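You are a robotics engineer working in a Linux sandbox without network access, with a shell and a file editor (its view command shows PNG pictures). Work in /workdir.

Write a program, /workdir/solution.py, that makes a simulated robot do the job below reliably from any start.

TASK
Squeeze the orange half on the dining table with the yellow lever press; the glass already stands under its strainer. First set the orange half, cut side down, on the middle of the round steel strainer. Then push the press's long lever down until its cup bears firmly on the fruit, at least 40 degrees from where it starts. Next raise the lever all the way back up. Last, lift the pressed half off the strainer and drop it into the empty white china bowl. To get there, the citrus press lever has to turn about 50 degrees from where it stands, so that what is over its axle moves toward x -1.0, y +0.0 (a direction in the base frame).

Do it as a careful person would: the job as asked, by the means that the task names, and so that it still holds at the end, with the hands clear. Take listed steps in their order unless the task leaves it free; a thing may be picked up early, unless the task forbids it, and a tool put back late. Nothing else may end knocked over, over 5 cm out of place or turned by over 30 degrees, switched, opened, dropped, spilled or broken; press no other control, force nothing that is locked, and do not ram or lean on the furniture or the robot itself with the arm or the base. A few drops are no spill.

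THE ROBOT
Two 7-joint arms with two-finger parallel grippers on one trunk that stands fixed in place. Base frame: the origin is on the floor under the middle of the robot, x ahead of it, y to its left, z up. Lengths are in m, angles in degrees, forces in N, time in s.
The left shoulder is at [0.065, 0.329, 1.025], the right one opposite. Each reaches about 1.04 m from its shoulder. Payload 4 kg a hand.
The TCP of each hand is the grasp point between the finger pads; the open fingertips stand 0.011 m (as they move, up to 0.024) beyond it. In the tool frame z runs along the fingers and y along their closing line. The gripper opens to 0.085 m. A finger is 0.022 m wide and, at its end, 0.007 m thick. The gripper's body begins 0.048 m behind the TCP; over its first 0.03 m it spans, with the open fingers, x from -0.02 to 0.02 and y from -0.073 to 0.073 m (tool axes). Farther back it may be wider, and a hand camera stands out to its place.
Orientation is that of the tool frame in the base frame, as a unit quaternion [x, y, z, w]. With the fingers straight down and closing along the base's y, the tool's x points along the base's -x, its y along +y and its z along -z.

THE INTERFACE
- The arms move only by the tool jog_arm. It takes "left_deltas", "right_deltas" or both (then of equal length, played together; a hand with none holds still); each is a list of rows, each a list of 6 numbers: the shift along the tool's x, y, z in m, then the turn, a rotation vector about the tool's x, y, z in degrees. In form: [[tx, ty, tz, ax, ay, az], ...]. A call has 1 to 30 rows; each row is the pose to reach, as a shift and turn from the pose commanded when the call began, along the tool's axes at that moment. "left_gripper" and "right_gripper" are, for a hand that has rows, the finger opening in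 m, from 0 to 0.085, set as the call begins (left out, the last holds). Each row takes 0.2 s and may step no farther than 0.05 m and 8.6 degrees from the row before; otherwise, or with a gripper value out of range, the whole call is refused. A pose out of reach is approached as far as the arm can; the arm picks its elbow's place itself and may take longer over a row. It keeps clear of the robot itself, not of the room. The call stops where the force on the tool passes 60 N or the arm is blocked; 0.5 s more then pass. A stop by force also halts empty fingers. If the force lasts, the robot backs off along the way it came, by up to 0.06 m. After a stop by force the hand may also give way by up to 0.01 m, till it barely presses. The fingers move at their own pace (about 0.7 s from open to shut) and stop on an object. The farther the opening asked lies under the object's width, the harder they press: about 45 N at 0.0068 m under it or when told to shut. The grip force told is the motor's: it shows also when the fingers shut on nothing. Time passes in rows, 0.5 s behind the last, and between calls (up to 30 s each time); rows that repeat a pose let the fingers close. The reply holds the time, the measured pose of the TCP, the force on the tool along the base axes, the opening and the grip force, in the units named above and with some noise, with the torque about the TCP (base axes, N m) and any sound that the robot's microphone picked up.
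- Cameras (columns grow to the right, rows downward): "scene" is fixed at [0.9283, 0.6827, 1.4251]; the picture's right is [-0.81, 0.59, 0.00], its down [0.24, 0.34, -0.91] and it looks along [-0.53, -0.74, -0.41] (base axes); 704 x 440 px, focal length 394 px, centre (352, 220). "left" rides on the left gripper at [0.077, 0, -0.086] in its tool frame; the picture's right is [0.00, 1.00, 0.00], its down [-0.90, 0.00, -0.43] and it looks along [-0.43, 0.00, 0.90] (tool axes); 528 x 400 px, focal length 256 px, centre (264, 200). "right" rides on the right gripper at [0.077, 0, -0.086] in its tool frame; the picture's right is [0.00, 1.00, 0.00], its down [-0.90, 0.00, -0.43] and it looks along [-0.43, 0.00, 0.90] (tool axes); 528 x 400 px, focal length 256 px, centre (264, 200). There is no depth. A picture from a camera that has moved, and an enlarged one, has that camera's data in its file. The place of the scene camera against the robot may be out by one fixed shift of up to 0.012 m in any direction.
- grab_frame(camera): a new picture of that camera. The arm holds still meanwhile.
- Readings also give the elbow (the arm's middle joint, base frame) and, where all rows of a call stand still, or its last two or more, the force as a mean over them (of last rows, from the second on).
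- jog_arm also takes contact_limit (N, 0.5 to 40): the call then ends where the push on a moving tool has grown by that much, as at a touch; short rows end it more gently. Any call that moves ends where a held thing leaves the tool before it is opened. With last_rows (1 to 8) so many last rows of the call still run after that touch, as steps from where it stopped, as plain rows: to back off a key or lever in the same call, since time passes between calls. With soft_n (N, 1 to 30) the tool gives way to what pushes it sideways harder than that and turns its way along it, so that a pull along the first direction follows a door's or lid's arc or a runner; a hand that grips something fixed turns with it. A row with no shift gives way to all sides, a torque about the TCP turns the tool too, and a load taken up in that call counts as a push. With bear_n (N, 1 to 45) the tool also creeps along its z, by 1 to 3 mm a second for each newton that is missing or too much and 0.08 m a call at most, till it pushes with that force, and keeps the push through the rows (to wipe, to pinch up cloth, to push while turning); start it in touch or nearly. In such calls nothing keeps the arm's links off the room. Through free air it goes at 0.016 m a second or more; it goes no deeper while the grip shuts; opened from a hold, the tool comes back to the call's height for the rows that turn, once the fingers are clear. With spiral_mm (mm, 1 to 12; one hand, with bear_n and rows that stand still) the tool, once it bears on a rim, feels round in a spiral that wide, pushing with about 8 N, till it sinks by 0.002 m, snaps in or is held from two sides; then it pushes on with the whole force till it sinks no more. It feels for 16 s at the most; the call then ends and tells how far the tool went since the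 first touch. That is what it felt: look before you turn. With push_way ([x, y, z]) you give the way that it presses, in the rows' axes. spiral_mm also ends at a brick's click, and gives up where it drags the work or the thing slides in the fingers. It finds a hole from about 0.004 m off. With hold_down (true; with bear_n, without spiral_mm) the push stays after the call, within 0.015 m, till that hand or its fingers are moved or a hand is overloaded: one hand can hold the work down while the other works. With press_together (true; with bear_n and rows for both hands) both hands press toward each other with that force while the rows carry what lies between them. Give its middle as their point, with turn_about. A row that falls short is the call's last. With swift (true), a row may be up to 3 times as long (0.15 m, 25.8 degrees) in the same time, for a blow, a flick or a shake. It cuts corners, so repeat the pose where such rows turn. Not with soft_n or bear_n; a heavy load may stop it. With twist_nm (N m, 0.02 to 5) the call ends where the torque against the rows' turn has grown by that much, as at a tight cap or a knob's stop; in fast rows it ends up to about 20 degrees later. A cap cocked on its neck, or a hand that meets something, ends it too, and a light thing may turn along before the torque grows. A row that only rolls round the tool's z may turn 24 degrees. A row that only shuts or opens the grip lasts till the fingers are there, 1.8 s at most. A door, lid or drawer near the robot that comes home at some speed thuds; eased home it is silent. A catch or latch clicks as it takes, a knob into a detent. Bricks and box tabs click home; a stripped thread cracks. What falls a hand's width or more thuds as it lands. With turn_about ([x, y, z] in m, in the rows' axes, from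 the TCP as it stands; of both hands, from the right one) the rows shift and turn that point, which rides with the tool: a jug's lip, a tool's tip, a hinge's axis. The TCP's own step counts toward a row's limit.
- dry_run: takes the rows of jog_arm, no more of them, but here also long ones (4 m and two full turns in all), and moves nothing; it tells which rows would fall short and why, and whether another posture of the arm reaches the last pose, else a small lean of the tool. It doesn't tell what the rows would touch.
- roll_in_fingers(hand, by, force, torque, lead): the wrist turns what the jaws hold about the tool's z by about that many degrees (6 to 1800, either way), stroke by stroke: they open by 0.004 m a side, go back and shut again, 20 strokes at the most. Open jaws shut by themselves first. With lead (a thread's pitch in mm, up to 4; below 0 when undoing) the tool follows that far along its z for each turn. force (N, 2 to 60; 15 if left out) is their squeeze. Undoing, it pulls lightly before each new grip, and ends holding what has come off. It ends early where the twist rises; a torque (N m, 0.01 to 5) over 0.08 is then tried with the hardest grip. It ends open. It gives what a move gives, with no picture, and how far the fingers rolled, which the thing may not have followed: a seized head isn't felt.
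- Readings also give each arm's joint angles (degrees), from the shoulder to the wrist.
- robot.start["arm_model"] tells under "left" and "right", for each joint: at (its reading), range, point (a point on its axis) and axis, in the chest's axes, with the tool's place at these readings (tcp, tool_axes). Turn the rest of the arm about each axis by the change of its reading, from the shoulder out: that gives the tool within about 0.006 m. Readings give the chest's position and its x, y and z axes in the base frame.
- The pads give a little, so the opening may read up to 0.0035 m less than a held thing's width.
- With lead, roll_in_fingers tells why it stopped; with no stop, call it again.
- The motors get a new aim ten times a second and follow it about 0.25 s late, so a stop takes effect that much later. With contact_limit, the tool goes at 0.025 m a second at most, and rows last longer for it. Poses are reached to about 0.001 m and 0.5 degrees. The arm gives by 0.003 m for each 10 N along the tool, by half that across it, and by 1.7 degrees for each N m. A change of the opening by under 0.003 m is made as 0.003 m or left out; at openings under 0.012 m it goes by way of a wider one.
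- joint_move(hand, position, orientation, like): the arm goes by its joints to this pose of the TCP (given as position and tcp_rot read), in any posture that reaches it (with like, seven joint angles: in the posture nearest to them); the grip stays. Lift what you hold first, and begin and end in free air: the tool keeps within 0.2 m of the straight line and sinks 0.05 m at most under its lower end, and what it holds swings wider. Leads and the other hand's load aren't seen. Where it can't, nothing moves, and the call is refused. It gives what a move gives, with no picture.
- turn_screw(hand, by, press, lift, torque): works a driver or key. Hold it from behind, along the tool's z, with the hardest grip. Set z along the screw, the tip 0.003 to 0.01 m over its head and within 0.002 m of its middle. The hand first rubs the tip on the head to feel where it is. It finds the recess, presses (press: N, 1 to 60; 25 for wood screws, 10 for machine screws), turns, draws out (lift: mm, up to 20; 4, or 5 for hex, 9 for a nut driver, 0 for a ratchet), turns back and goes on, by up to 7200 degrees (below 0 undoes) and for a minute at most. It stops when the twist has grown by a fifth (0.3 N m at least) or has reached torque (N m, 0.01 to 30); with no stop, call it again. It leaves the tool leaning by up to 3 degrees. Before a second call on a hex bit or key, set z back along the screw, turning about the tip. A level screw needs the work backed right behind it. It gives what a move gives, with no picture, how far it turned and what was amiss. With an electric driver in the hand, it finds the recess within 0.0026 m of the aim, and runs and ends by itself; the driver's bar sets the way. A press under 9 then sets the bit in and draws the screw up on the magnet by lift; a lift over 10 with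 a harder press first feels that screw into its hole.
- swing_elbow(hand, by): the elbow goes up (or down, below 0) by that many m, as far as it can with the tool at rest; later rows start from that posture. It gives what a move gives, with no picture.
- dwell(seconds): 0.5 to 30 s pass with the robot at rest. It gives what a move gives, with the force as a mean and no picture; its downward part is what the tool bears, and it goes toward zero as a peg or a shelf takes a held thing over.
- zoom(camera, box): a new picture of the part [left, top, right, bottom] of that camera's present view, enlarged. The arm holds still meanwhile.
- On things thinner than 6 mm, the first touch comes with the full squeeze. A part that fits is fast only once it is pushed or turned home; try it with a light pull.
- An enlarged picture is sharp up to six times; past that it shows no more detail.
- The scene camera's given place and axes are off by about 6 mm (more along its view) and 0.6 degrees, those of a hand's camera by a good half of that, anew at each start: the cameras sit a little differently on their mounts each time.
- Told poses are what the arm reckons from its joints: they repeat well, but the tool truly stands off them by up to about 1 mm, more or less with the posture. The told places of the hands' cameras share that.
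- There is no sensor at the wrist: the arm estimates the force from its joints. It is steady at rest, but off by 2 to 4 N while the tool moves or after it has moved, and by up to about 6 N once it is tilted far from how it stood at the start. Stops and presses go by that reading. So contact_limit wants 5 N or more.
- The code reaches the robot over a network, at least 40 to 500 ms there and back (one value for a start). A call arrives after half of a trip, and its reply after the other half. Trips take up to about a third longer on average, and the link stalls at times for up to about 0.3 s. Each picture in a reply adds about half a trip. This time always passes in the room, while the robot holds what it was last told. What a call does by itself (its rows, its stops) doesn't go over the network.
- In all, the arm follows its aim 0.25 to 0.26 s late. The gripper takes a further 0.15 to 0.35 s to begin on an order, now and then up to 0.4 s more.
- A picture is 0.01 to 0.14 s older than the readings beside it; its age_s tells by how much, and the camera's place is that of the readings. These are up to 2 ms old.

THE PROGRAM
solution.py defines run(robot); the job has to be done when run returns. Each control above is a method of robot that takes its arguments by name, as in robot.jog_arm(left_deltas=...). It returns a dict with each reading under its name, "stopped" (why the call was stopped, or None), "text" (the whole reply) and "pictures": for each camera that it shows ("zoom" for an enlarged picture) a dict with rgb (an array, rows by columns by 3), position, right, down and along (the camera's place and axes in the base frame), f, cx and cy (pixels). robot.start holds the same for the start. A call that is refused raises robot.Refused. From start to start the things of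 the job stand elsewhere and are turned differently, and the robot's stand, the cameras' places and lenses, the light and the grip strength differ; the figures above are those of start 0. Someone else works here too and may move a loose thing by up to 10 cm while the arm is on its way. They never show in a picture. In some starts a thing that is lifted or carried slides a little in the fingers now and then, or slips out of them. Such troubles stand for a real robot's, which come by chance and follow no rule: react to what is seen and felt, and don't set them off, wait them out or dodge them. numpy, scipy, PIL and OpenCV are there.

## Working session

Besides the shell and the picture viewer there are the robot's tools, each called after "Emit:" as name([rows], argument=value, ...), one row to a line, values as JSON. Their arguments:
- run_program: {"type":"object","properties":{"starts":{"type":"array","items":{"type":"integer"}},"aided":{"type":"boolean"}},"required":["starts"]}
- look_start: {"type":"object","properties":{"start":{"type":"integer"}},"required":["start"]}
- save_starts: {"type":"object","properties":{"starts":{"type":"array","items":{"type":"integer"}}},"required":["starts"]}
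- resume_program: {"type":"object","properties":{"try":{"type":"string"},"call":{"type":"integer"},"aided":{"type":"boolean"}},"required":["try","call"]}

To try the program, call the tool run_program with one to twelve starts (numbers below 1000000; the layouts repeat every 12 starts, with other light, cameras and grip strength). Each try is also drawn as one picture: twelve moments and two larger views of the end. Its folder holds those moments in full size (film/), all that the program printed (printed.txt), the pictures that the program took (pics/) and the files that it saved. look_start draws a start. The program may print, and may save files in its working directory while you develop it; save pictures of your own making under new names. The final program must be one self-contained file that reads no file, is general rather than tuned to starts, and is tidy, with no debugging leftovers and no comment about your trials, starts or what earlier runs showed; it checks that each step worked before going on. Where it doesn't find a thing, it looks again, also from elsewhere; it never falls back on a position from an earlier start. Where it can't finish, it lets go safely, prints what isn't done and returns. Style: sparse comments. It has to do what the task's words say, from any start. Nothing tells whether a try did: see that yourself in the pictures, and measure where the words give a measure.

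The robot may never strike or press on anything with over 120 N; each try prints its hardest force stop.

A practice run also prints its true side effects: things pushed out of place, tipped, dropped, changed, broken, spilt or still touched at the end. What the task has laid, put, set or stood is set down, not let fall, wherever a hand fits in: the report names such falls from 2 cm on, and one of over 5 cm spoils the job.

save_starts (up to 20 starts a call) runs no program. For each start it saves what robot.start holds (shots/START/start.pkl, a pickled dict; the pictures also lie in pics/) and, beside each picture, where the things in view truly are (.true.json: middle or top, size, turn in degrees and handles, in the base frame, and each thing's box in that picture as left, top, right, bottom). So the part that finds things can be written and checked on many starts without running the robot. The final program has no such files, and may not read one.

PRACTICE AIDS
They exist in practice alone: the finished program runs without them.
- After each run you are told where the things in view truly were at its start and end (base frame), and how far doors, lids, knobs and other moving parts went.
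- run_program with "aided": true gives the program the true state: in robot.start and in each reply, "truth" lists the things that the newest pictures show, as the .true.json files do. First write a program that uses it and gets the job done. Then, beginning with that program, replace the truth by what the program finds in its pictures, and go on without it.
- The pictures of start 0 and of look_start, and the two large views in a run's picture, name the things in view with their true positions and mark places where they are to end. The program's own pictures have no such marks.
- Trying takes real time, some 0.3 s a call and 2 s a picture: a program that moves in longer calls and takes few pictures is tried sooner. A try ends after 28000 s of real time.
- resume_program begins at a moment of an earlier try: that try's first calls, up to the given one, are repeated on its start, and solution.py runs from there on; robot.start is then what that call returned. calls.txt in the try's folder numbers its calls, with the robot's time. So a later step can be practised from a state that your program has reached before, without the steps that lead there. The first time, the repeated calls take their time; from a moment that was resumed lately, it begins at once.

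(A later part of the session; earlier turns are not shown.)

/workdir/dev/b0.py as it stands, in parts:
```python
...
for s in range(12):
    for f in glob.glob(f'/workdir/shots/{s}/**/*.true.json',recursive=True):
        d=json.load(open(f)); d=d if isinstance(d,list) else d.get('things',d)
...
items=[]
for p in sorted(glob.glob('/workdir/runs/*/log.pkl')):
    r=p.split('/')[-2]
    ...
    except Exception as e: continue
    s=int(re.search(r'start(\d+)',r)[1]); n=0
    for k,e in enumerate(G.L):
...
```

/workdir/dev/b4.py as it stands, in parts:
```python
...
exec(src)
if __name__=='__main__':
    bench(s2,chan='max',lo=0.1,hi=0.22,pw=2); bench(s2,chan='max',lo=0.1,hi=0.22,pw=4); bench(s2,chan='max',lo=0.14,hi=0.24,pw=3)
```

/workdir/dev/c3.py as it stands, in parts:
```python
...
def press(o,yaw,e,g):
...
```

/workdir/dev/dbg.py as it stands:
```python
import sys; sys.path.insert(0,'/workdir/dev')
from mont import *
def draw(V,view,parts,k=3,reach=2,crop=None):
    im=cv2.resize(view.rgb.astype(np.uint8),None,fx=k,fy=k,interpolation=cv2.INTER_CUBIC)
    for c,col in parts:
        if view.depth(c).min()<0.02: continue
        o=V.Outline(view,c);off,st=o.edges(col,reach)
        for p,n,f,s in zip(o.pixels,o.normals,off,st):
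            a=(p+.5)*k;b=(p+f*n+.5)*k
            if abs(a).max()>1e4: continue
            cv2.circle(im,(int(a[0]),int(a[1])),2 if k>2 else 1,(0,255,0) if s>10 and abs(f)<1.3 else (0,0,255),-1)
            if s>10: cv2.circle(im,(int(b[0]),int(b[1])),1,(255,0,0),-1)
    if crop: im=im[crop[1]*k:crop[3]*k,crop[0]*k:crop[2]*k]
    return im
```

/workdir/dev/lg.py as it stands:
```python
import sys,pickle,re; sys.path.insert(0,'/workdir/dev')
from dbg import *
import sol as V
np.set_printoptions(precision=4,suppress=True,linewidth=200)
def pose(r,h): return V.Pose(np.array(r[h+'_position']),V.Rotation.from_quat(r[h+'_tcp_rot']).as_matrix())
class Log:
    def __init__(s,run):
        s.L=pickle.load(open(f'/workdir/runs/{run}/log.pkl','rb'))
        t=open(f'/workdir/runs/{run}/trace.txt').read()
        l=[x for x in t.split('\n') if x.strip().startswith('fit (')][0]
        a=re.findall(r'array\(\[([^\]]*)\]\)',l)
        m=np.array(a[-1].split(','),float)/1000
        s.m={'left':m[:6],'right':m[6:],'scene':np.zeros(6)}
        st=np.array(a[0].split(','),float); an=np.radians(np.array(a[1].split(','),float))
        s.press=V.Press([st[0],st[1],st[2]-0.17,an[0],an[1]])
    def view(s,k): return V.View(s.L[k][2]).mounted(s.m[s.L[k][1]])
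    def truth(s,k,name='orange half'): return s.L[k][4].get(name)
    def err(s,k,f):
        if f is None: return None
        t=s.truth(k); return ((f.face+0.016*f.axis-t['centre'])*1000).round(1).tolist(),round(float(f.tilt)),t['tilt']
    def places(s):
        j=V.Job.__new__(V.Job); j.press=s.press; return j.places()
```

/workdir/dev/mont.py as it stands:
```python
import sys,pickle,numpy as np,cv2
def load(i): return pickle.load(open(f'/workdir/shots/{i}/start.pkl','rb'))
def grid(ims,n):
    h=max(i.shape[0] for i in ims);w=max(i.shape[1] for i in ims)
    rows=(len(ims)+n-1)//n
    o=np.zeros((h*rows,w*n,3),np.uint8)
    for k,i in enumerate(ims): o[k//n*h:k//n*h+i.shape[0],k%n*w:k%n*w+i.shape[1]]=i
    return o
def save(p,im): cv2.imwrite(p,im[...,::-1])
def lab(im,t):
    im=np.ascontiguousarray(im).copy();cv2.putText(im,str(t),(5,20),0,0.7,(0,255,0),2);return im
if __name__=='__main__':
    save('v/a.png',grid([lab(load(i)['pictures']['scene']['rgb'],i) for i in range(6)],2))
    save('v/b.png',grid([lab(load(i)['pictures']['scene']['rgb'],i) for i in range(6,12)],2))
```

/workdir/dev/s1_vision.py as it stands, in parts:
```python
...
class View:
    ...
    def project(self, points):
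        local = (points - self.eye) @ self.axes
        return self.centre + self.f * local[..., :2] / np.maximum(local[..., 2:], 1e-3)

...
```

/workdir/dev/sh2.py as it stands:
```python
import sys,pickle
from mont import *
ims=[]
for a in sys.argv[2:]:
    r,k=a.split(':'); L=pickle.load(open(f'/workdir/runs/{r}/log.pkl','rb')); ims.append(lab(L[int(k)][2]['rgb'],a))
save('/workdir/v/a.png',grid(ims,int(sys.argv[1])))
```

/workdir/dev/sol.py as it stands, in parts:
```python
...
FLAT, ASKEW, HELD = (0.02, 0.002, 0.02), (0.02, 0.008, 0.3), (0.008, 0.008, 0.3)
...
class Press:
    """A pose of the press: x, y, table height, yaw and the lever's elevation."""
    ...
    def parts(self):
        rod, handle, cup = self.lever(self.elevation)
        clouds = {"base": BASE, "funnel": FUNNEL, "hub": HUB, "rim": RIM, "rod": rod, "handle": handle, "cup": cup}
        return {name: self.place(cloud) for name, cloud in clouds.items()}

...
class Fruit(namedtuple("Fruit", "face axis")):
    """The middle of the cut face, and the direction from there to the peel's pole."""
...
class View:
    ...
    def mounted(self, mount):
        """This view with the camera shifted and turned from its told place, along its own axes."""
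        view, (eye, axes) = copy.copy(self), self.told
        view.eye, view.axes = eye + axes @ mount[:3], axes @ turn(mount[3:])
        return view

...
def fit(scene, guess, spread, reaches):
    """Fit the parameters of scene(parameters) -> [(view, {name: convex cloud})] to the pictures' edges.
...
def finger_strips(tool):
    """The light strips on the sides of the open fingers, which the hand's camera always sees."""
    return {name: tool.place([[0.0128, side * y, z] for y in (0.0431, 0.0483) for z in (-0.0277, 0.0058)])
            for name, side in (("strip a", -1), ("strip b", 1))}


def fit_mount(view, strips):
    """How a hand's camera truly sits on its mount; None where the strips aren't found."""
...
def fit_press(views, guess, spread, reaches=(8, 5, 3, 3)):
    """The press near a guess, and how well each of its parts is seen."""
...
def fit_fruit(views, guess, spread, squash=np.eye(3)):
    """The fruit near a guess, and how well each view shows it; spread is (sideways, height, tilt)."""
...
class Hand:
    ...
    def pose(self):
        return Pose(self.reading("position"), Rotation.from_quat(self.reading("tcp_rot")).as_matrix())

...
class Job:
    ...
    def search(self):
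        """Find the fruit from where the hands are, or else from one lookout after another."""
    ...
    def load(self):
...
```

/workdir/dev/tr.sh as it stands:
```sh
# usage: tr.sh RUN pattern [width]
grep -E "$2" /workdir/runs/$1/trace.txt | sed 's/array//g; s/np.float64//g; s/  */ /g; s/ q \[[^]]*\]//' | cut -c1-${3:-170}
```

Emit:
run_program(starts=[48,49,50,51,52,53,54,55,56,57,58,59])

```text
start 48: the program ran to its end; ended at 160 s after 90 calls; force stops 0; side effects: none; picture: runs/033_start48/film.png
truly, at the start (base frame, m): orange half middle [0.49, 0.046, 0.806], turned -8.0 degrees; citrus press strainer top [0.68, -0.17, 0.96], turned -90.0 degrees; citrus press lever middle [0.691, -0.17, 1.131], turned to 0.5 degrees (shut 0.0, open 60.0); china bowl middle [0.711, 0.047, 0.829], turned -169.0 degrees; china lid middle [0.65, 0.36, 0.84], turned -180.0 degrees; juice glass middle [0.68, -0.17, 0.858], turned 180.0 degrees
truly, at the end (base frame, m): orange half middle [0.704, 0.046, 0.809], turned -23.0 degrees; citrus press strainer top [0.68, -0.17, 0.96], turned -90.0 degrees; citrus press lever middle [0.691, -0.17, 1.132], turned to 0.1 degrees (shut 0.0, open 60.0); china bowl middle [0.711, 0.047, 0.829], turned -170.0 degrees; juice glass middle [0.68, -0.17, 0.858], turned -180.0 degrees; citrus press middle [0.66, -0.17, 0.908], turned -90.0 degrees; peach middle [0.962, 0.068, 0.918], turned 85.0 degrees; peach middle [1.014, 0.055, 0.968], turned -85.0 degrees; peach middle [0.987, 0.138, 0.917], turned 72.0 degrees; china lid middle [0.65, 0.36, 0.84], turned -180.0 degrees; peach middle [1.013, 0.009, 0.915], turned -40.0 degrees; peach middle [1.037, 0.13, 0.976], turned 62.0 degrees; peach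 middle [1.036, 0.078, 0.901], turned -49.0 degrees; terracotta bowl middle [1.035, 0.08, 0.902], turned -168.0 degrees
truly, parts that move: citrus press lever turns from 0 (shut) to 60 (open) degrees: 0.5 at the start, -0 to 60 on the way, 0.1 at the end

start 49: the program ran to its end; ended at 173 s after 89 calls; force stops 0; side effects: none; picture: runs/033_start49/film.png
truly, at the start (base frame, m): orange half middle [0.499, 0.177, 0.806], turned 140.0 degrees; citrus press strainer top [0.68, -0.07, 0.96], turned -90.0 degrees; citrus press lever middle [0.691, -0.07, 1.131], turned to 0.5 degrees (shut 0.0, open 60.0); china bowl middle [0.677, 0.255, 0.829], turned 93.0 degrees; china lid middle [0.65, 0.46, 0.84], turned -180.0 degrees
truly, at the end (base frame, m): orange half middle [0.665, 0.257, 0.809], turned 141.0 degrees; citrus press strainer top [0.68, -0.069, 0.96], turned -90.0 degrees; citrus press lever middle [0.691, -0.07, 1.132], turned to 0.3 degrees (shut 0.0, open 60.0); china bowl middle [0.674, 0.256, 0.829], turned 93.0 degrees; juice glass middle [0.68, -0.069, 0.858], turned -180.0 degrees; china lid middle [0.65, 0.46, 0.84], turned -180.0 degrees; citrus press middle [0.66, -0.069, 0.908], turned -90.0 degrees; peach middle [0.962, 0.168, 0.918], turned 85.0 degrees; peach middle [0.987, 0.238, 0.917], turned 72.0 degrees; peach middle [1.014, 0.155, 0.968], turned -85.0 degrees; peach middle [1.038, 0.23, 0.976], turned 62.0 degrees
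truly, parts that move: citrus press lever turns from 0 (shut) to 60 (open) degrees: 0.5 at the start, -0 to 60 on the way, 0.3 at the end

start 50: the program ran to its end; ended at 165 s after 88 calls; force stops 0; side effects: none; picture: runs/033_start50/film.png
truly, at the start (base frame, m): orange half middle [0.505, 0.115, 0.806], turned 20.0 degrees; citrus press strainer top [0.68, -0.07, 0.96], turned -90.0 degrees; citrus press lever middle [0.691, -0.07, 1.131], turned to 0.5 degrees (shut 0.0, open 60.0); china bowl middle [0.699, 0.239, 0.829], turned -9.0 degrees; china lid middle [0.65, 0.46, 0.84], turned -180.0 degrees
truly, at the end (base frame, m): orange half middle [0.689, 0.242, 0.809], turned 21.0 degrees; citrus press strainer top [0.68, -0.07, 0.96], turned -90.0 degrees; citrus press lever middle [0.691, -0.07, 1.132], turned to 0.1 degrees (shut 0.0, open 60.0); china bowl middle [0.699, 0.24, 0.829], turned -9.0 degrees; juice glass middle [0.68, -0.07, 0.858], turned -180.0 degrees; citrus press middle [0.66, -0.07, 0.908], turned -90.0 degrees; china lid middle [0.65, 0.46, 0.84], turned -180.0 degrees; peach middle [0.962, 0.168, 0.918], turned 85.0 degrees; peach middle [0.987, 0.238, 0.917], turned 72.0 degrees; peach middle [1.014, 0.155, 0.968], turned -85.0 degrees; peach middle [1.038, 0.23, 0.976], turned 62.0 degrees; peach middle [1.013, 0.109, 0.915], turned -40.0 degrees; peach middle [1.036, 0.178, 0.901], turned -49.0 degrees
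truly, parts that move: citrus press lever turns from 0 (shut) to 60 (open) degrees: 0.5 at the start, -0 to 60 on the way, 0.1 at the end

start 51: the program ran to its end; ended at 196 s after 96 calls; force stops 0; side effects: none; picture: runs/033_start51/film.png
truly, at the start (base frame, m): orange half middle [0.522, 0.283, 0.806], turned -56.0 degrees; citrus press strainer top [0.68, -0.07, 0.96], turned -90.0 degrees; citrus press lever middle [0.691, -0.07, 1.131], turned to 0.5 degrees (shut 0.0, open 60.0); china bowl middle [0.725, 0.169, 0.829], turned -87.0 degrees; china lid middle [0.65, 0.46, 0.84], turned -180.0 degrees
truly, at the end (base frame, m): orange half middle [0.715, 0.167, 0.809], turned -74.0 degrees; citrus press strainer top [0.68, -0.07, 0.96], turned -90.0 degrees; citrus press lever middle [0.691, -0.07, 1.132], turned to 0.1 degrees (shut 0.0, open 60.0); china bowl middle [0.724, 0.168, 0.829], turned -87.0 degrees; juice glass middle [0.68, -0.07, 0.858], turned -180.0 degrees; citrus press middle [0.66, -0.07, 0.908], turned -90.0 degrees; peach middle [0.962, 0.168, 0.918], turned 85.0 degrees; peach middle [0.987, 0.238, 0.917], turned 72.0 degrees; peach middle [1.014, 0.155, 0.968], turned -85.0 degrees; china lid middle [0.65, 0.46, 0.84], turned -180.0 degrees; peach middle [1.013, 0.109, 0.915], turned -40.0 degrees; peach middle [1.038, 0.23, 0.976], turned 62.0 degrees; peach middle [1.036, 0.178, 0.901], turned -49.0 degrees; terracotta bowl middle [1.035, 0.18, 0.902], turned -168.0 degrees; wooden riser middle [1.035, 0.18, 0.824], turned -180.0 degrees; peach middle [1.058, 0.248, 0.91], turned -156.0 degrees
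truly, parts that move: citrus press lever turns from 0 (shut) to 60 (open) degrees: 0.5 at the start, -0 to 60 on the way, 0.1 at the end

start 52: the program ran to its end; ended at 192 s after 92 calls; force stops 0; side effects: none; picture: runs/033_start52/film.png
truly, at the start (base frame, m): orange half middle [0.509, 0.108, 0.806], turned -98.0 degrees; citrus press strainer top [0.68, -0.17, 0.96], turned -90.0 degrees; citrus press lever middle [0.691, -0.17, 1.131], turned to 0.5 degrees (shut 0.0, open 60.0); china bowl middle [0.701, 0.049, 0.829], turned -10.0 degrees; china lid middle [0.65, 0.36, 0.84], turned -180.0 degrees; juice glass middle [0.68, -0.17, 0.858], turned 180.0 degrees
truly, at the end (base frame, m): orange half middle [0.692, 0.049, 0.809], turned -97.0 degrees; citrus press strainer top [0.68, -0.17, 0.96], turned -90.0 degrees; citrus press lever middle [0.691, -0.17, 1.132], turned to 0.1 degrees (shut 0.0, open 60.0); china bowl middle [0.701, 0.049, 0.829], turned -10.0 degrees; juice glass middle [0.68, -0.17, 0.858], turned -180.0 degrees; citrus press middle [0.66, -0.17, 0.908], turned -90.0 degrees; peach middle [0.962, 0.068, 0.918], turned 85.0 degrees; peach middle [1.013, 0.055, 0.968], turned -85.0 degrees; peach middle [0.988, 0.138, 0.917], turned 72.0 degrees; china lid middle [0.65, 0.36, 0.84], turned -180.0 degrees; peach middle [1.013, 0.009, 0.915], turned -40.0 degrees; peach middle [1.038, 0.13, 0.976], turned 62.0 degrees; peach middle [1.036, 0.078, 0.901], turned -49.0 degrees; terracotta bowl middle [1.035, 0.08, 0.902], turned -168.0 degrees
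truly, parts that move: citrus press lever turns from 0 (shut) to 60 (open) degrees: 0.5 at the start, -0 to 60 on the way, 0.1 at the end

start 53: the program ran to its end; ended at 117 s after 59 calls; force stops 0; side effects: none; picture: runs/033_start53/film.png
truly, at the start (base frame, m): orange half middle [0.505, 0.124, 0.806], turned -107.0 degrees; citrus press strainer top [0.68, -0.07, 0.96], turned -90.0 degrees; citrus press lever middle [0.691, -0.07, 1.131], turned to 0.5 degrees (shut 0.0, open 60.0); china bowl middle [0.665, 0.21, 0.829], turned -180.0 degrees; china lid middle [0.65, 0.46, 0.84], turned -180.0 degrees
truly, at the end (base frame, m): orange half middle [0.686, -0.07, 0.976], turned -111.0 degrees; citrus press strainer top [0.68, -0.07, 0.96], turned -90.0 degrees; citrus press lever middle [0.691, -0.07, 1.131], turned to 0.5 degrees (shut 0.0, open 60.0); china bowl middle [0.665, 0.21, 0.829], turned -180.0 degrees; juice glass middle [0.68, -0.07, 0.858], turned 180.0 degrees; citrus press middle [0.66, -0.07, 0.908], turned -90.0 degrees
truly, parts that move: citrus press lever turns from 0 (shut) to 60 (open) degrees: 0.5 at the start, 0.5 to 0.5 on the way, 0.5 at the end
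Stopped: the press can't be made out. Not done: push the lever down; raise the lever; put the pressed half into the bowl.

start 54: the program ran to its end; ended at 163 s after 95 calls; force stops 0; side effects: none; picture: runs/033_start54/film.png
truly, at the start (base frame, m): orange half middle [0.513, 0.195, 0.806], turned -111.0 degrees; citrus press strainer top [0.68, -0.07, 0.96], turned -90.0 degrees; citrus press lever middle [0.691, -0.07, 1.131], turned to 0.5 degrees (shut 0.0, open 60.0); china bowl middle [0.709, 0.215, 0.829], turned -81.0 degrees; china lid middle [0.65, 0.46, 0.84], turned -180.0 degrees
truly, at the end (base frame, m): orange half middle [0.704, 0.212, 0.809], turned -113.0 degrees; citrus press strainer top [0.68, -0.07, 0.96], turned -90.0 degrees; citrus press lever middle [0.691, -0.07, 1.132], turned to 0.2 degrees (shut 0.0, open 60.0); china bowl middle [0.709, 0.214, 0.829], turned -81.0 degrees; juice glass middle [0.68, -0.07, 0.858], turned -180.0 degrees; citrus press middle [0.66, -0.07, 0.908], turned -90.0 degrees; china lid middle [0.65, 0.46, 0.84], turned -180.0 degrees; peach middle [0.962, 0.168, 0.918], turned 85.0 degrees; peach middle [0.988, 0.238, 0.917], turned 72.0 degrees; peach middle [1.013, 0.155, 0.968], turned -85.0 degrees; peach middle [1.038, 0.23, 0.976], turned 62.0 degrees; peach middle [1.013, 0.109, 0.915], turned -40.0 degrees; peach middle [1.036, 0.178, 0.901], turned -49.0 degrees; terracotta bowl middle [1.035, 0.18, 0.902], turned -168.0 degrees; peach middle [1.058, 0.248, 0.91], turned -156.0 degrees
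truly, parts that move: citrus press lever turns from 0 (shut) to 60 (open) degrees: 0.5 at the start, 0.1 to 60 on the way, 0.2 at the end

start 55: the program ran to its end; ended at 197 s after 88 calls; force stops 0; side effects: none; picture: runs/033_start55/film.png
truly, at the start (base frame, m): orange half middle [0.502, 0.104, 0.806], turned -121.0 degrees; citrus press strainer top [0.68, -0.12, 0.96], turned -90.0 degrees; citrus press lever middle [0.691, -0.12, 1.131], turned to 0.5 degrees (shut 0.0, open 60.0); china bowl middle [0.669, 0.184, 0.829], turned -178.0 degrees; china lid middle [0.65, 0.41, 0.84], turned -180.0 degrees
truly, at the end (base frame, m): orange half middle [0.655, 0.184, 0.809], turned -120.0 degrees; citrus press strainer top [0.68, -0.119, 0.96], turned -90.0 degrees; citrus press lever middle [0.691, -0.12, 1.132], turned to 0.3 degrees (shut 0.0, open 60.0); china bowl middle [0.665, 0.185, 0.829], turned -178.0 degrees; juice glass middle [0.68, -0.119, 0.858], turned -180.0 degrees; citrus press middle [0.66, -0.12, 0.908], turned -90.0 degrees; china lid middle [0.65, 0.41, 0.84], turned -180.0 degrees; peach middle [0.962, 0.118, 0.918], turned 85.0 degrees; peach middle [0.987, 0.188, 0.917], turned 72.0 degrees; peach middle [1.014, 0.105, 0.968], turned -85.0 degrees
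truly, parts that move: citrus press lever turns from 0 (shut) to 60 (open) degrees: 0.5 at the start, -0 to 60 on the way, 0.3 at the end

start 56: the program ran to its end; ended at 155 s after 89 calls; force stops 0; side effects: none; picture: runs/033_start56/film.png
truly, at the start (base frame, m): orange half middle [0.485, 0.126, 0.806], turned -92.0 degrees; citrus press strainer top [0.68, -0.12, 0.96], turned -90.0 degrees; citrus press lever middle [0.691, -0.12, 1.131], turned to 0.5 degrees (shut 0.0, open 60.0); china bowl middle [0.741, 0.086, 0.829], turned 90.0 degrees; china lid middle [0.65, 0.41, 0.84], turned -180.0 degrees
truly, at the end (base frame, m): orange half middle [0.731, 0.085, 0.809], turned -92.0 degrees; citrus press strainer top [0.68, -0.12, 0.96], turned -90.0 degrees; citrus press lever middle [0.692, -0.12, 1.132], turned to 0.1 degrees (shut 0.0, open 60.0); china bowl middle [0.739, 0.085, 0.829], turned 90.0 degrees; juice glass middle [0.68, -0.12, 0.858], turned -180.0 degrees; citrus press middle [0.66, -0.12, 0.908], turned -90.0 degrees; peach middle [0.962, 0.118, 0.918], turned 85.0 degrees; peach middle [1.014, 0.105, 0.968], turned -85.0 degrees; peach middle [0.987, 0.188, 0.917], turned 72.0 degrees; peach middle [1.013, 0.059, 0.915], turned -40.0 degrees; peach middle [1.038, 0.18, 0.976], turned 62.0 degrees; peach middle [1.036, 0.128, 0.901], turned -49.0 degrees; terracotta bowl middle [1.035, 0.13, 0.902], turned -168.0 degrees; china lid middle [0.65, 0.41, 0.84], turned -180.0 degrees; wooden riser middle [1.035, 0.13, 0.824], turned -180.0 degrees; peach middle [1.087, 0.133, 0.97], turned -176.0 degrees
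truly, parts that move: citrus press lever turns from 0 (shut) to 60 (open) degrees: 0.5 at the start, -0 to 60 on the way, 0.1 at the end

start 57: the program ran to its end; ended at 180 s after 93 calls; force stops 0; side effects: none; picture: runs/033_start57/film.png
truly, at the start (base frame, m): orange half middle [0.498, 0.028, 0.806], turned 154.0 degrees; citrus press strainer top [0.68, -0.12, 0.96], turned -90.0 degrees; citrus press lever middle [0.691, -0.12, 1.131], turned to 0.5 degrees (shut 0.0, open 60.0); china bowl middle [0.595, 0.193, 0.829], turned 177.0 degrees; china lid middle [0.65, 0.41, 0.84], turned -180.0 degrees
truly, at the end (base frame, m): orange half middle [0.584, 0.196, 0.81], turned 155.0 degrees; citrus press strainer top [0.68, -0.12, 0.96], turned -90.0 degrees; citrus press lever middle [0.691, -0.12, 1.132], turned to 0.1 degrees (shut 0.0, open 60.0); china bowl middle [0.593, 0.194, 0.829], turned 177.0 degrees; juice glass middle [0.68, -0.12, 0.858], turned -180.0 degrees; citrus press middle [0.66, -0.12, 0.908], turned -90.0 degrees; china lid middle [0.65, 0.41, 0.84], turned -180.0 degrees
truly, parts that move: citrus press lever turns from 0 (shut) to 60 (open) degrees: 0.5 at the start, -0 to 60 on the way, 0.1 at the end

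start 58: the program ran to its end; ended at 168 s after 83 calls; force stops 0; side effects: none; picture: runs/033_start58/film.png
truly, at the start (base frame, m): orange half middle [0.509, 0.215, 0.806], turned 28.0 degrees; citrus press strainer top [0.68, -0.07, 0.96], turned -90.0 degrees; citrus press lever middle [0.691, -0.07, 1.131], turned to 0.5 degrees (shut 0.0, open 60.0); china bowl middle [0.697, 0.152, 0.829], turned -174.0 degrees; china lid middle [0.65, 0.46, 0.84], turned -180.0 degrees
truly, at the end (base frame, m): orange half middle [0.693, 0.148, 0.809], turned 8.0 degrees; citrus press strainer top [0.68, -0.069, 0.96], turned -90.0 degrees; citrus press lever middle [0.691, -0.07, 1.132], turned to 0.2 degrees (shut 0.0, open 60.0); china bowl middle [0.696, 0.153, 0.829], turned -173.0 degrees; juice glass middle [0.68, -0.069, 0.858], turned -180.0 degrees; peach middle [0.962, 0.168, 0.918], turned 85.0 degrees; citrus press middle [0.66, -0.07, 0.908], turned -90.0 degrees; peach middle [0.987, 0.238, 0.917], turned 72.0 degrees; peach middle [1.014, 0.155, 0.968], turned -85.0 degrees; peach middle [1.013, 0.109, 0.915], turned -40.0 degrees; peach middle [1.037, 0.23, 0.976], turned 62.0 degrees; peach middle [1.036, 0.178, 0.901], turned -49.0 degrees; terracotta bowl middle [1.035, 0.18, 0.902], turned -168.0 degrees; china lid middle [0.65, 0.46, 0.84], turned -180.0 degrees; wooden riser middle [1.035, 0.18, 0.824], turned -180.0 degrees; peach middle [1.058, 0.248, 0.91], turned -156.0 degrees
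truly, parts that move: citrus press lever turns from 0 (shut) to 60 (open) degrees: 0.5 at the start, -0 to 60 on the way, 0.2 at the end

start 59: the program ran to its end; ended at 169 s after 95 calls; force stops 0; side effects: none; picture: runs/033_start59/film.png
truly, at the start (base frame, m): orange half middle [0.517, 0.097, 0.806], turned -153.0 degrees; citrus press strainer top [0.68, -0.17, 0.96], turned -90.0 degrees; citrus press lever middle [0.691, -0.17, 1.131], turned to 0.5 degrees (shut 0.0, open 60.0); china bowl middle [0.714, 0.077, 0.829], turned 97.0 degrees; china lid middle [0.65, 0.36, 0.84], turned -180.0 degrees; juice glass middle [0.68, -0.17, 0.858], turned 180.0 degrees
truly, at the end (base frame, m): orange half middle [0.71, 0.075, 0.809], turned -154.0 degrees; citrus press strainer top [0.68, -0.17, 0.96], turned -90.0 degrees; citrus press lever middle [0.691, -0.17, 1.132], turned to 0.1 degrees (shut 0.0, open 60.0); china bowl middle [0.714, 0.075, 0.829], turned 98.0 degrees; juice glass middle [0.68, -0.17, 0.858], turned -180.0 degrees; citrus press middle [0.66, -0.17, 0.908], turned -90.0 degrees; peach middle [0.962, 0.068, 0.918], turned 85.0 degrees; peach middle [0.988, 0.138, 0.917], turned 72.0 degrees; china lid middle [0.65, 0.36, 0.84], turned -180.0 degrees; peach middle [1.013, 0.055, 0.968], turned -85.0 degrees; peach middle [1.013, 0.009, 0.915], turned -40.0 degrees; peach middle [1.038, 0.13, 0.976], turned 62.0 degrees; peach middle [1.036, 0.078, 0.901], turned -49.0 degrees; terracotta bowl middle [1.035, 0.08, 0.902], turned -168.0 degrees
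truly, parts that move: citrus press lever turns from 0 (shut) to 60 (open) degrees: 0.5 at the start, -0 to 60 on the way, 0.1 at the end
```

```bash
cd /workdir && sed 's/array//g; s/np.float64//g; s/  */ /g; s/ q \[[^]]*\]//; s/.err., None, None//' runs/033_start53/trace.txt | awk '/fit_press/{n++; if(n>2) next} !/fit_press/{n=0} {print}' | cut -c1-330 | grep -E "fit|find_press|pic" | head -48; cd dev; python sh2.py 3 033_start53:3 033_start53:4 033_start53:5 033_start53:7 033_start53:13 033_start53:14
```

```text
 fit_mount [-2.8 2. 6.4 0.2 -0.6 -1.9] 0.11s
 fit_mount [ 0.6 -0.4 2.5 0.2 0.7 2.6] 0.10s
3 pic 3 left survey
4 pic 4 right survey
 find_press (([ 0.68 , -0.071, 0.962]), ([-0.7, 58.5]), ) 1.02s
6 pic 5 right survey
 fit ((([ 0.679, -0.069, 0.96 ]), ([ 0.2, 59.5]), ), ([-3.4, 2.2, 6.4, 2. , 4.3, -3.7, 0.3, -0.1, 2.4, 3.9, 2.4, 0.3]), {'strip a': 0.78, 'strip b': 0.94, 'base': 0.74, 'funnel': 0.45, 'hub': 0.44, 'rim': 0.66, 'rod': 0.39, 'handle': 0.85, 'cup': 0.34}) 0.16s
8 37.9 l travel<pick 13 [0.5, 0.1245, 0.8619] F [-0.7, 0.7, 0.1] w 0.0852 0.0 
9 pic 6 left confirm_fruit<pick
 fit_fruit ((([0.501, 0.123, 0.788]), 0.2, 'err', None), ([0.9])) 0.02s
10 39.7 l pick<wrapped 2 [0.4987, 0.1236, 0.8423] F [-1.6, 0.2, 1.2] w 0.0813 0.1 
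11 42.1 l pick<wrapped 8 [0.4993, 0.1232, 0.8128] F [-1.3, -0.1, 0.2] w 0.0813 0.1 
12 44.8 l pinch<pick 4 [0.499, 0.1232, 0.8137] F [-1.2, -0.5, 2.2] w 0.0639 21.4 
13 46.9 l pick<wrapped 6 [0.4991, 0.1228, 0.8637] F [-1.4, 0.6, -0.6] w 0.0639 20.7 
15 pic 7 left measure_press<set_on_strainer
16 pic 8 right measure_press<set_on_strainer
 fit_press ((([ 0.679, -0.07 , 0.96 ]), ([ 0.3, 59.3]), ), {'base': 0.35, 'funnel': 0.07, 'hub': 0.32, 'rim': 0.38, 'rod': 0.66, 'handle': 0.78, 'cup': 0.48}) 0.07s
 fit_press ((([ 0.679, -0.07 , 0.961]), ([-0. , -0.1]), ), {'base': 0.67, 'funnel': 0.35, 'hub': 0.62, 'rim': 0.25, 'rod': 0.02, 'handle': 0.2, 'cup': 0.42}) 0.06s
18 pic 9 left measure_press<set_on_strainer
19 pic 10 right measure_press<set_on_strainer
 find_press (([ 0.679, -0.069, 0.96 ]), ([ 0.3, 59.6]), ) 0.76s
22 pic 11 left measure_press<set_on_strainer
23 pic 12 right measure_press<set_on_strainer
 fit_press ((([ 0.679, -0.07 , 0.961]), ([ 0.2, 59.4]), ), {'base': 0.49, 'funnel': 0.16, 'hub': 0.36, 'rim': 0.34, 'rod': 0.78, 'handle': 0.82, 'cup': 0.38}) 0.09s
 fit_press ((([ 0.679, -0.07 , 0.961]), ([0.3, 0.1]), ), {'base': 0.56, 'funnel': 0.14, 'hub': 0.3, 'rim': 0.22, 'rod': 0.01, 'cup': 0.11, 'handle': 0.19}) 0.07s
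 fit_fruit ((([ 0.56 , -0.071, 1.011]), 5.5, 'err', None), ([0.68, 0.48])) 0.04s
25 pic 13 left set_on_strainer<wrapped
26 pic 14 right set_on_strainer<wrapped
 fit_fruit ((([ 0.645, -0.072, 0.998]), 3.6, 'err', None), ([0.53, 0.65])) 0.04s
35 pic 15 right search<load
36 pic 16 left search<load
37 pic 17 left measure_press<squeeze
38 pic 18 right measure_press<squeeze
 fit_press ((([ 0.68 , -0.071, 0.957]), ([ 0.5, 59.2]), ), {'base': 0.43, 'funnel': 0.05, 'hub': 0.2, 'rim': 0.34, 'rod': 0.74, 'handle': 0.77, 'cup': 0.48}) 0.09s
 fit_press ((([ 0.679, -0.07 , 0.961]), ([ 0.4, -0.1]), ), {'base': 0.47, 'funnel': 0.16, 'hub': 0.23, 'rim': 0.43, 'rod': 0.02, 'cup': 0.26, 'handle': 0.4}) 0.08s
40 pic 19 left measure_press<squeeze
41 pic 20 right measure_press<squeeze
 find_press (([ 0.679, -0.069, 0.961]), ([ 0.2, 59.5]), ) 0.82s
44 pic 21 left measure_press<squeeze
45 pic 22 right measure_press<squeeze
 fit_press ((([ 0.68 , -0.072, 0.958]), ([ 0.5, 59.1]), ), {'base': 0.46, 'funnel': 0.03, 'hub': 0.36, 'rim': 0.38, 'rod': 0.76, 'handle': 0.82, 'cup': 0.57}) 0.09s
 fit_press ((([ 0.679, -0.07 , 0.961]), ([ 0.1, -0.2]), ), {'base': 0.68, 'funnel': 0.38, 'hub': 0.38, 'rim': 0.17, 'rod': 0.02, 'handle': 0.28, 'cup': 0.26}) 0.07s
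47 pic 23 left measure_press<squeeze
48 pic 24 right measure_press<squeeze
 find_press (([ 0.679, -0.069, 0.961]), ([ 0.2, 59.4]), ) 0.87s
51 pic 25 left measure_press<squeeze
52 pic 26 right measure_press<squeeze
 fit_press ((([ 0.68 , -0.072, 0.958]), ([ 0.6, 59. ]), ), {'base': 0.44, 'funnel': 0.02, 'hub': 0.4, 'rim': 0.42, 'rod': 0.69, 'handle': 0.84, 'cup': 0.57}) 0.09s
```

View /workdir/v/a.png

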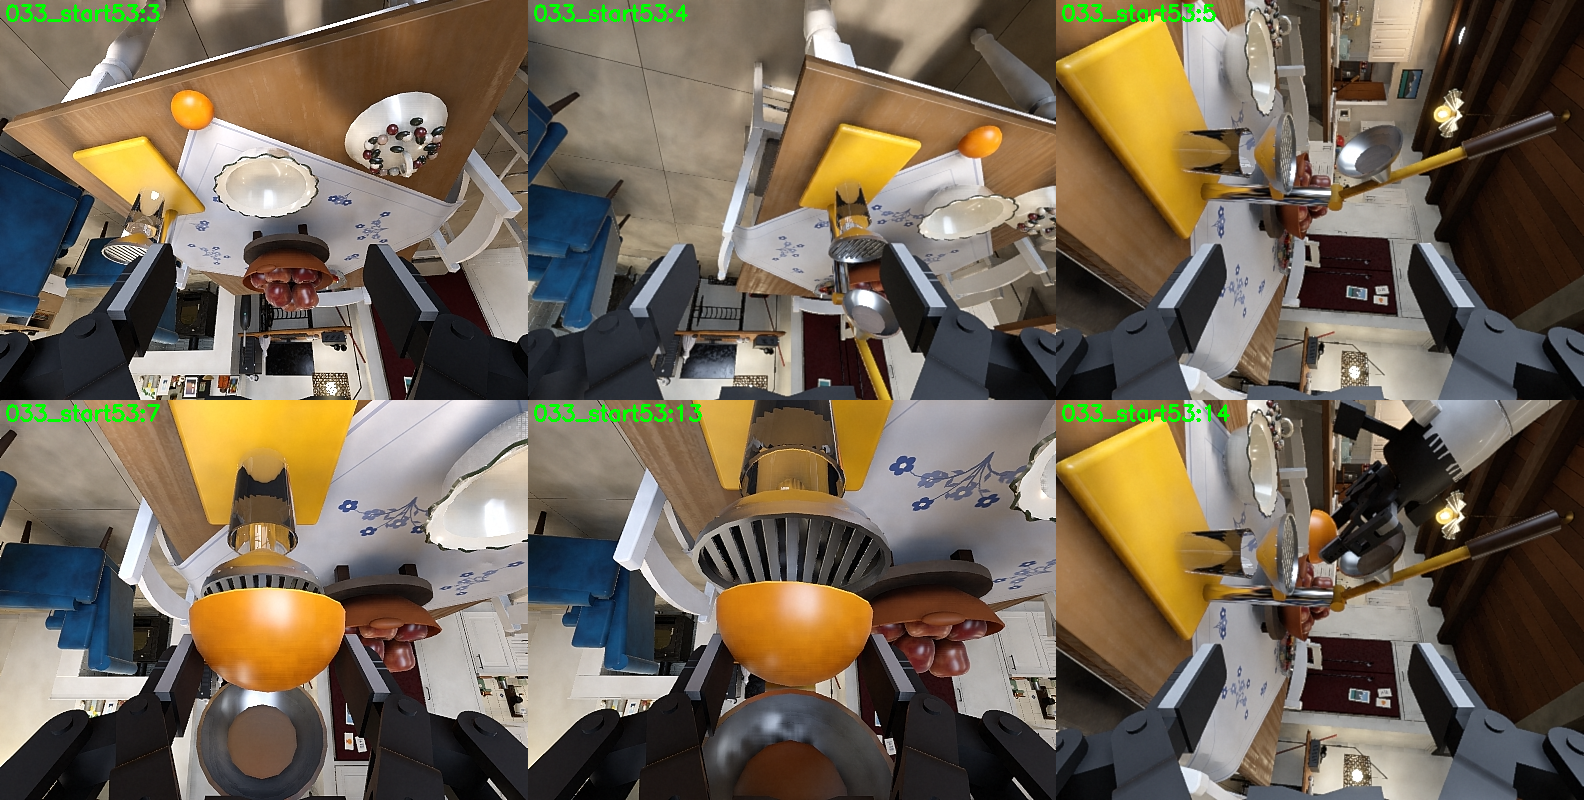

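```bash
cd /workdir/dev && cat > k1.py <<'E'
from lg import *
from sol import *
import glob,json
from multiprocessing import Pool
cv2.setNumThreads(1)
lay={}
for s in range(12):
    for f in glob.glob(f'/workdir/shots/{s}/**/*.true.json',recursive=True):
        d=json.load(open(f)); d=d if isinstance(d,list) else d.get('things',d)
        for t in d: lay[s,t['name']]=np.array(t.get('centre') or t.get('middle') or t.get('top'))
H=('left','right')
def bundle(G,ks,reaches=(6,4,3,3),sp=[0.004]*6):
    st={e[1]:k for k,e in enumerate(G.L) if e[0]=='start'}
    fing=[(h,G.view(st[h]),finger_strips(pose(G.L[st[h]][3],h))) for h in H]
    shots=[(G.L[k][1],G.view(k)) for k in ks]
    def scene(p):
        m=dict(zip(H,p[5:].reshape(2,6))); parts=Press(p[:5]).parts()
        return [(v.mounted(m[h]),s) for h,v,s in fing]+[(v.mounted(m[h]),parts) for h,v in shots]
    m0=[fit_mount(v.mounted(np.zeros(6)),s) for h,v,s in fing]
    p,seen=fit(scene,np.concatenate([G.press.pose]+m0),[0.01,0.01,0.01,0.05,0.05]+sp*2,reaches)
    G.press=Press(p[:5]); G.m.update(zip(H,p[5:].reshape(2,6)))
def metrics(G,s,idx):
    f,_=fit_fruit([G.view(idx['c'])],Fruit(np.array([*lay[s,'orange half'][:2]+0.002,G.press.table]),Z),FLAT)
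    pr,seen=fit_press([G.view(idx['m']),G.view(idx['m']+1)],G.press,[0.01,0.01,0.002,0.05,0.05],(10,6,4,3))
    return [*((f.face-lay[s,'orange half'])[:2]*1000),*((pr.strainer-lay[s,'citrus press strainer'])*1000),(G.press.table-0.79)*1000,seen['base'],seen['rim'],seen['funnel']]
def one(r):
    try: G=Log(r)
    except Exception: return None
    s=int(re.search(r'start(\d+)',r)[1])%12; W=[e[0] for e in G.L]
    try: idx={'c':[k for k,w in enumerate(W) if w.startswith(('confirm','pick'))][0],'m':W.index('measure_press<squeeze'),'f':W.index('measure_press<set_on_strainer')}
    except Exception: return None
    if idx['c']!=6 or r[:3]=='029': return None
    out=[metrics(G,s,idx)]; ms=[G.m['left']]
    for ks,kw in VARS:
        G=Log(r); bundle(G,[3,4,5]+[idx[k] for k in ks],**kw); out.append(metrics(G,s,idx)); ms.append(G.m['left'])
    return r,out,ms
VARS=[(['m'],{}),(['m'],dict(sp=[0.004]*3+[0.008]*3,reaches=(8,6,4,3,3))),([],dict(sp=[0.004]*3+[0.008]*3,reaches=(8,6,4,3,3)))]
if __name__=='__main__':
    runs={}
    for p in sorted(glob.glob('/workdir/runs/*/log.pkl')):
        r=p.split('/')[-2]
        if r[:3]!='029': runs[r.split('_')[1]]=r
    with Pool(2) as p: R=[x for x in p.map(one,runs.values()) if x]
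    A=np.array([x[1] for x in R]); print(len(R)); np.set_printoptions(precision=2)
    for v in range(A.shape[1]):
        print(v,'mean',A[:,v].mean(0),'\n  std',A[:,v].std(0),'\n  min',A[:,v].min(0),'\n  max',A[:,v].max(0))
    for r,o,ms in R:
        if o[0][6]<0.6 or abs(o[0][0])>2.5: print(r); print(np.hstack([np.array(o),np.array(ms)*1000]))
E
time python k1.py
```

```text
48
0 mean [-0.31 -0.03  0.42 -0.12 -0.19  0.08  0.71  0.38  0.36] 
  std [0.85 0.43 0.59 0.46 0.75 0.73 0.08 0.06 0.11] 
  min [-3.5  -1.19 -1.18 -1.11 -1.48 -2.    0.31  0.24  0.03] 
  max [3.1  1.75 1.46 1.   2.42 3.   0.79 0.48 0.53]
1 mean [-0.37  0.02  0.14 -0.1  -0.31 -0.33  0.74  0.39  0.39] 
  std [0.76 0.48 0.56 0.5  1.   0.86 0.05 0.06 0.08] 
  min [-3.65 -1.18 -1.96 -1.58 -2.94 -2.22  0.59  0.25  0.12] 
  max [1.38 2.11 1.47 1.34 3.44 2.86 0.82 0.51 0.53]
2 mean [-0.37  0.01  0.16 -0.07 -0.35 -0.37  0.74  0.4   0.39] 
  std [0.77 0.48 0.6  0.51 1.07 0.95 0.04 0.05 0.07] 
  min [-3.69 -1.16 -2.36 -1.56 -3.19 -2.51  0.57  0.27  0.14] 
  max [1.45 2.12 1.7  1.35 3.82 3.37 0.81 0.49 0.51]
3 mean [-0.37 -0.05  0.47 -0.13 -0.19  0.06  0.71  0.39  0.34] 
  std [0.71 0.43 0.59 0.46 0.81 0.69 0.07 0.06 0.11] 
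  min [-3.51 -1.2  -0.91 -1.31 -2.1  -2.45  0.47  0.27  0.  ] 
  max [1.18 1.58 1.57 0.85 2.5  2.64 0.81 0.51 0.52]
032_start3
[[  0.16   1.75   0.03   1.     0.87  -1.     0.6    0.26   0.14  -1.5   -0.3   -3.8   -2.2   -1.   -10.8 ]
 [  0.83   2.11  -0.3    1.34   1.68   1.26   0.74   0.35   0.2   -1.06  -0.98  -3.05  -5.43  -3.51  -7.53]
 [  0.87   2.12  -0.28   1.35   1.78   1.44   0.73   0.34   0.18  -1.06  -1.04  -3.06  -6.05  -3.53  -7.51]
 [  0.13   1.58  -0.01   0.67   0.85  -0.25   0.61   0.31   0.2   -1.57  -0.24  -3.92  -1.64  -1.21 -12.21]]
030_start11
[[-1.15 -0.13 -1.18  0.43 -1.27 -2.    0.57  0.44  0.52  1.7   0.8  -6.2  -1.5   6.6  -0.9 ]
 [-1.09 -0.1  -1.11  0.34 -1.22 -1.37  0.68  0.44  0.38  1.89  0.67 -6.26 -3.72  5.42 -0.42]
 [-1.06 -0.07 -0.68  0.68 -1.57 -1.49  0.71  0.44  0.45  1.64  0.68 -6.22 -3.5   7.36 -0.73]
 [-1.07 -0.15 -0.91  0.54 -1.32 -2.45  0.53  0.41  0.52  1.52  0.88 -6.2  -1.15  7.8  -1.59]]
033_start48
[[ 3.1  -0.42  0.61 -0.53 -0.41 -0.    0.67  0.39  0.39 -1.1  -0.4   0.3  -0.7   2.8  -0.3 ]
 [ 0.69 -0.35  0.05 -0.42  0.31  0.17  0.79  0.49  0.39 -1.3   1.14 -2.59  1.42  4.58  0.1 ]
 [ 0.67 -0.34  0.08 -0.36  0.25  0.12  0.77  0.49  0.41 -1.38  1.15 -2.55  1.72  5.17 -0.14]
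 [ 0.71 -0.29  0.12 -0.23  0.32 -0.13  0.81  0.51  0.39 -1.37  1.12 -2.56  1.21  5.44  0.54]]
033_start53
[[-3.5  -0.76 -0.26 -0.86 -1.46 -0.    0.31  0.38  0.03 -3.4   2.2   6.4   2.    4.3  -3.7 ]
 [-3.65 -0.78 -1.96 -1.58 -2.94 -2.22  0.59  0.28  0.26 -3.21  2.48  6.36  4.95  2.75 -3.58]
 [-3.69 -0.8  -2.36 -1.56 -3.19 -2.51  0.57  0.28  0.33 -3.23  2.52  6.36  5.47  2.8  -3.8 ]
 [-3.51 -0.79 -0.11 -1.31 -2.1   0.22  0.47  0.39  0.   -3.5   2.26  6.4   2.52  5.04 -4.34]]
real	0m41.856s
user	1m14.543s
sys	0m2.109s
```

```bash
cd /workdir/dev && cat > k2.py <<'E'
from k1 import *
from mont import grid as mg, lab, save
ims=[]
for r in ('033_start53','033_start48','032_start3'):
    G=Log(r); k=[k for k,e in enumerate(G.L) if e[0]=='start' and e[1]=='left'][0]
    for kk in (k,3):
      v=G.view(kk); S=finger_strips(pose(G.L[kk][3],'left')); print(r,v.f,G.L[kk][3]['left_gripper_width'],fit_mount(v.mounted(np.zeros(6)),S)*1000)
      for n,c in S.items():
        px=v.project(c); x0,y0=(px.mean(0)-50).astype(int); Zm=4
        im=cv2.resize(np.clip(v.rgb[y0:y0+100,x0:x0+100]*1.3,0,255).astype(np.uint8),None,fx=Zm,fy=Zm,interpolation=cv2.INTER_CUBIC)
        for p in px: cv2.circle(im,tuple((((p-[x0,y0])+0.5)*Zm).astype(int)),2,(255,0,0),-1)
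        ims.append(lab(im,r+':%d'%kk))
save('/workdir/v/a.png',mg(ims[:8],4))
E
python k2.py
```

```text
033_start53 255.9 0.0852 [-2.8024  2.0352  6.3845  0.2317 -0.6139 -1.8543]
033_start53 255.9 0.0852 [-2.4817  1.8142  6.3933 -0.398  -2.0391 -3.3736]
033_start48 255.9 0.0851 [-0.8566 -0.4392  0.4099 -0.538   0.5944  0.3725]
033_start48 255.9 0.0851 [-0.7252 -0.6155  0.1864 -0.1863  0.8925  0.4795]
032_start3 255.9 0.0851 [-1.0888 -0.2523 -3.4919  0.848  -0.6087 -2.48  ]
032_start3 255.9 0.0851 [-1.1678 -0.416  -3.7439  0.4362 -1.2288 -2.969 ]
```

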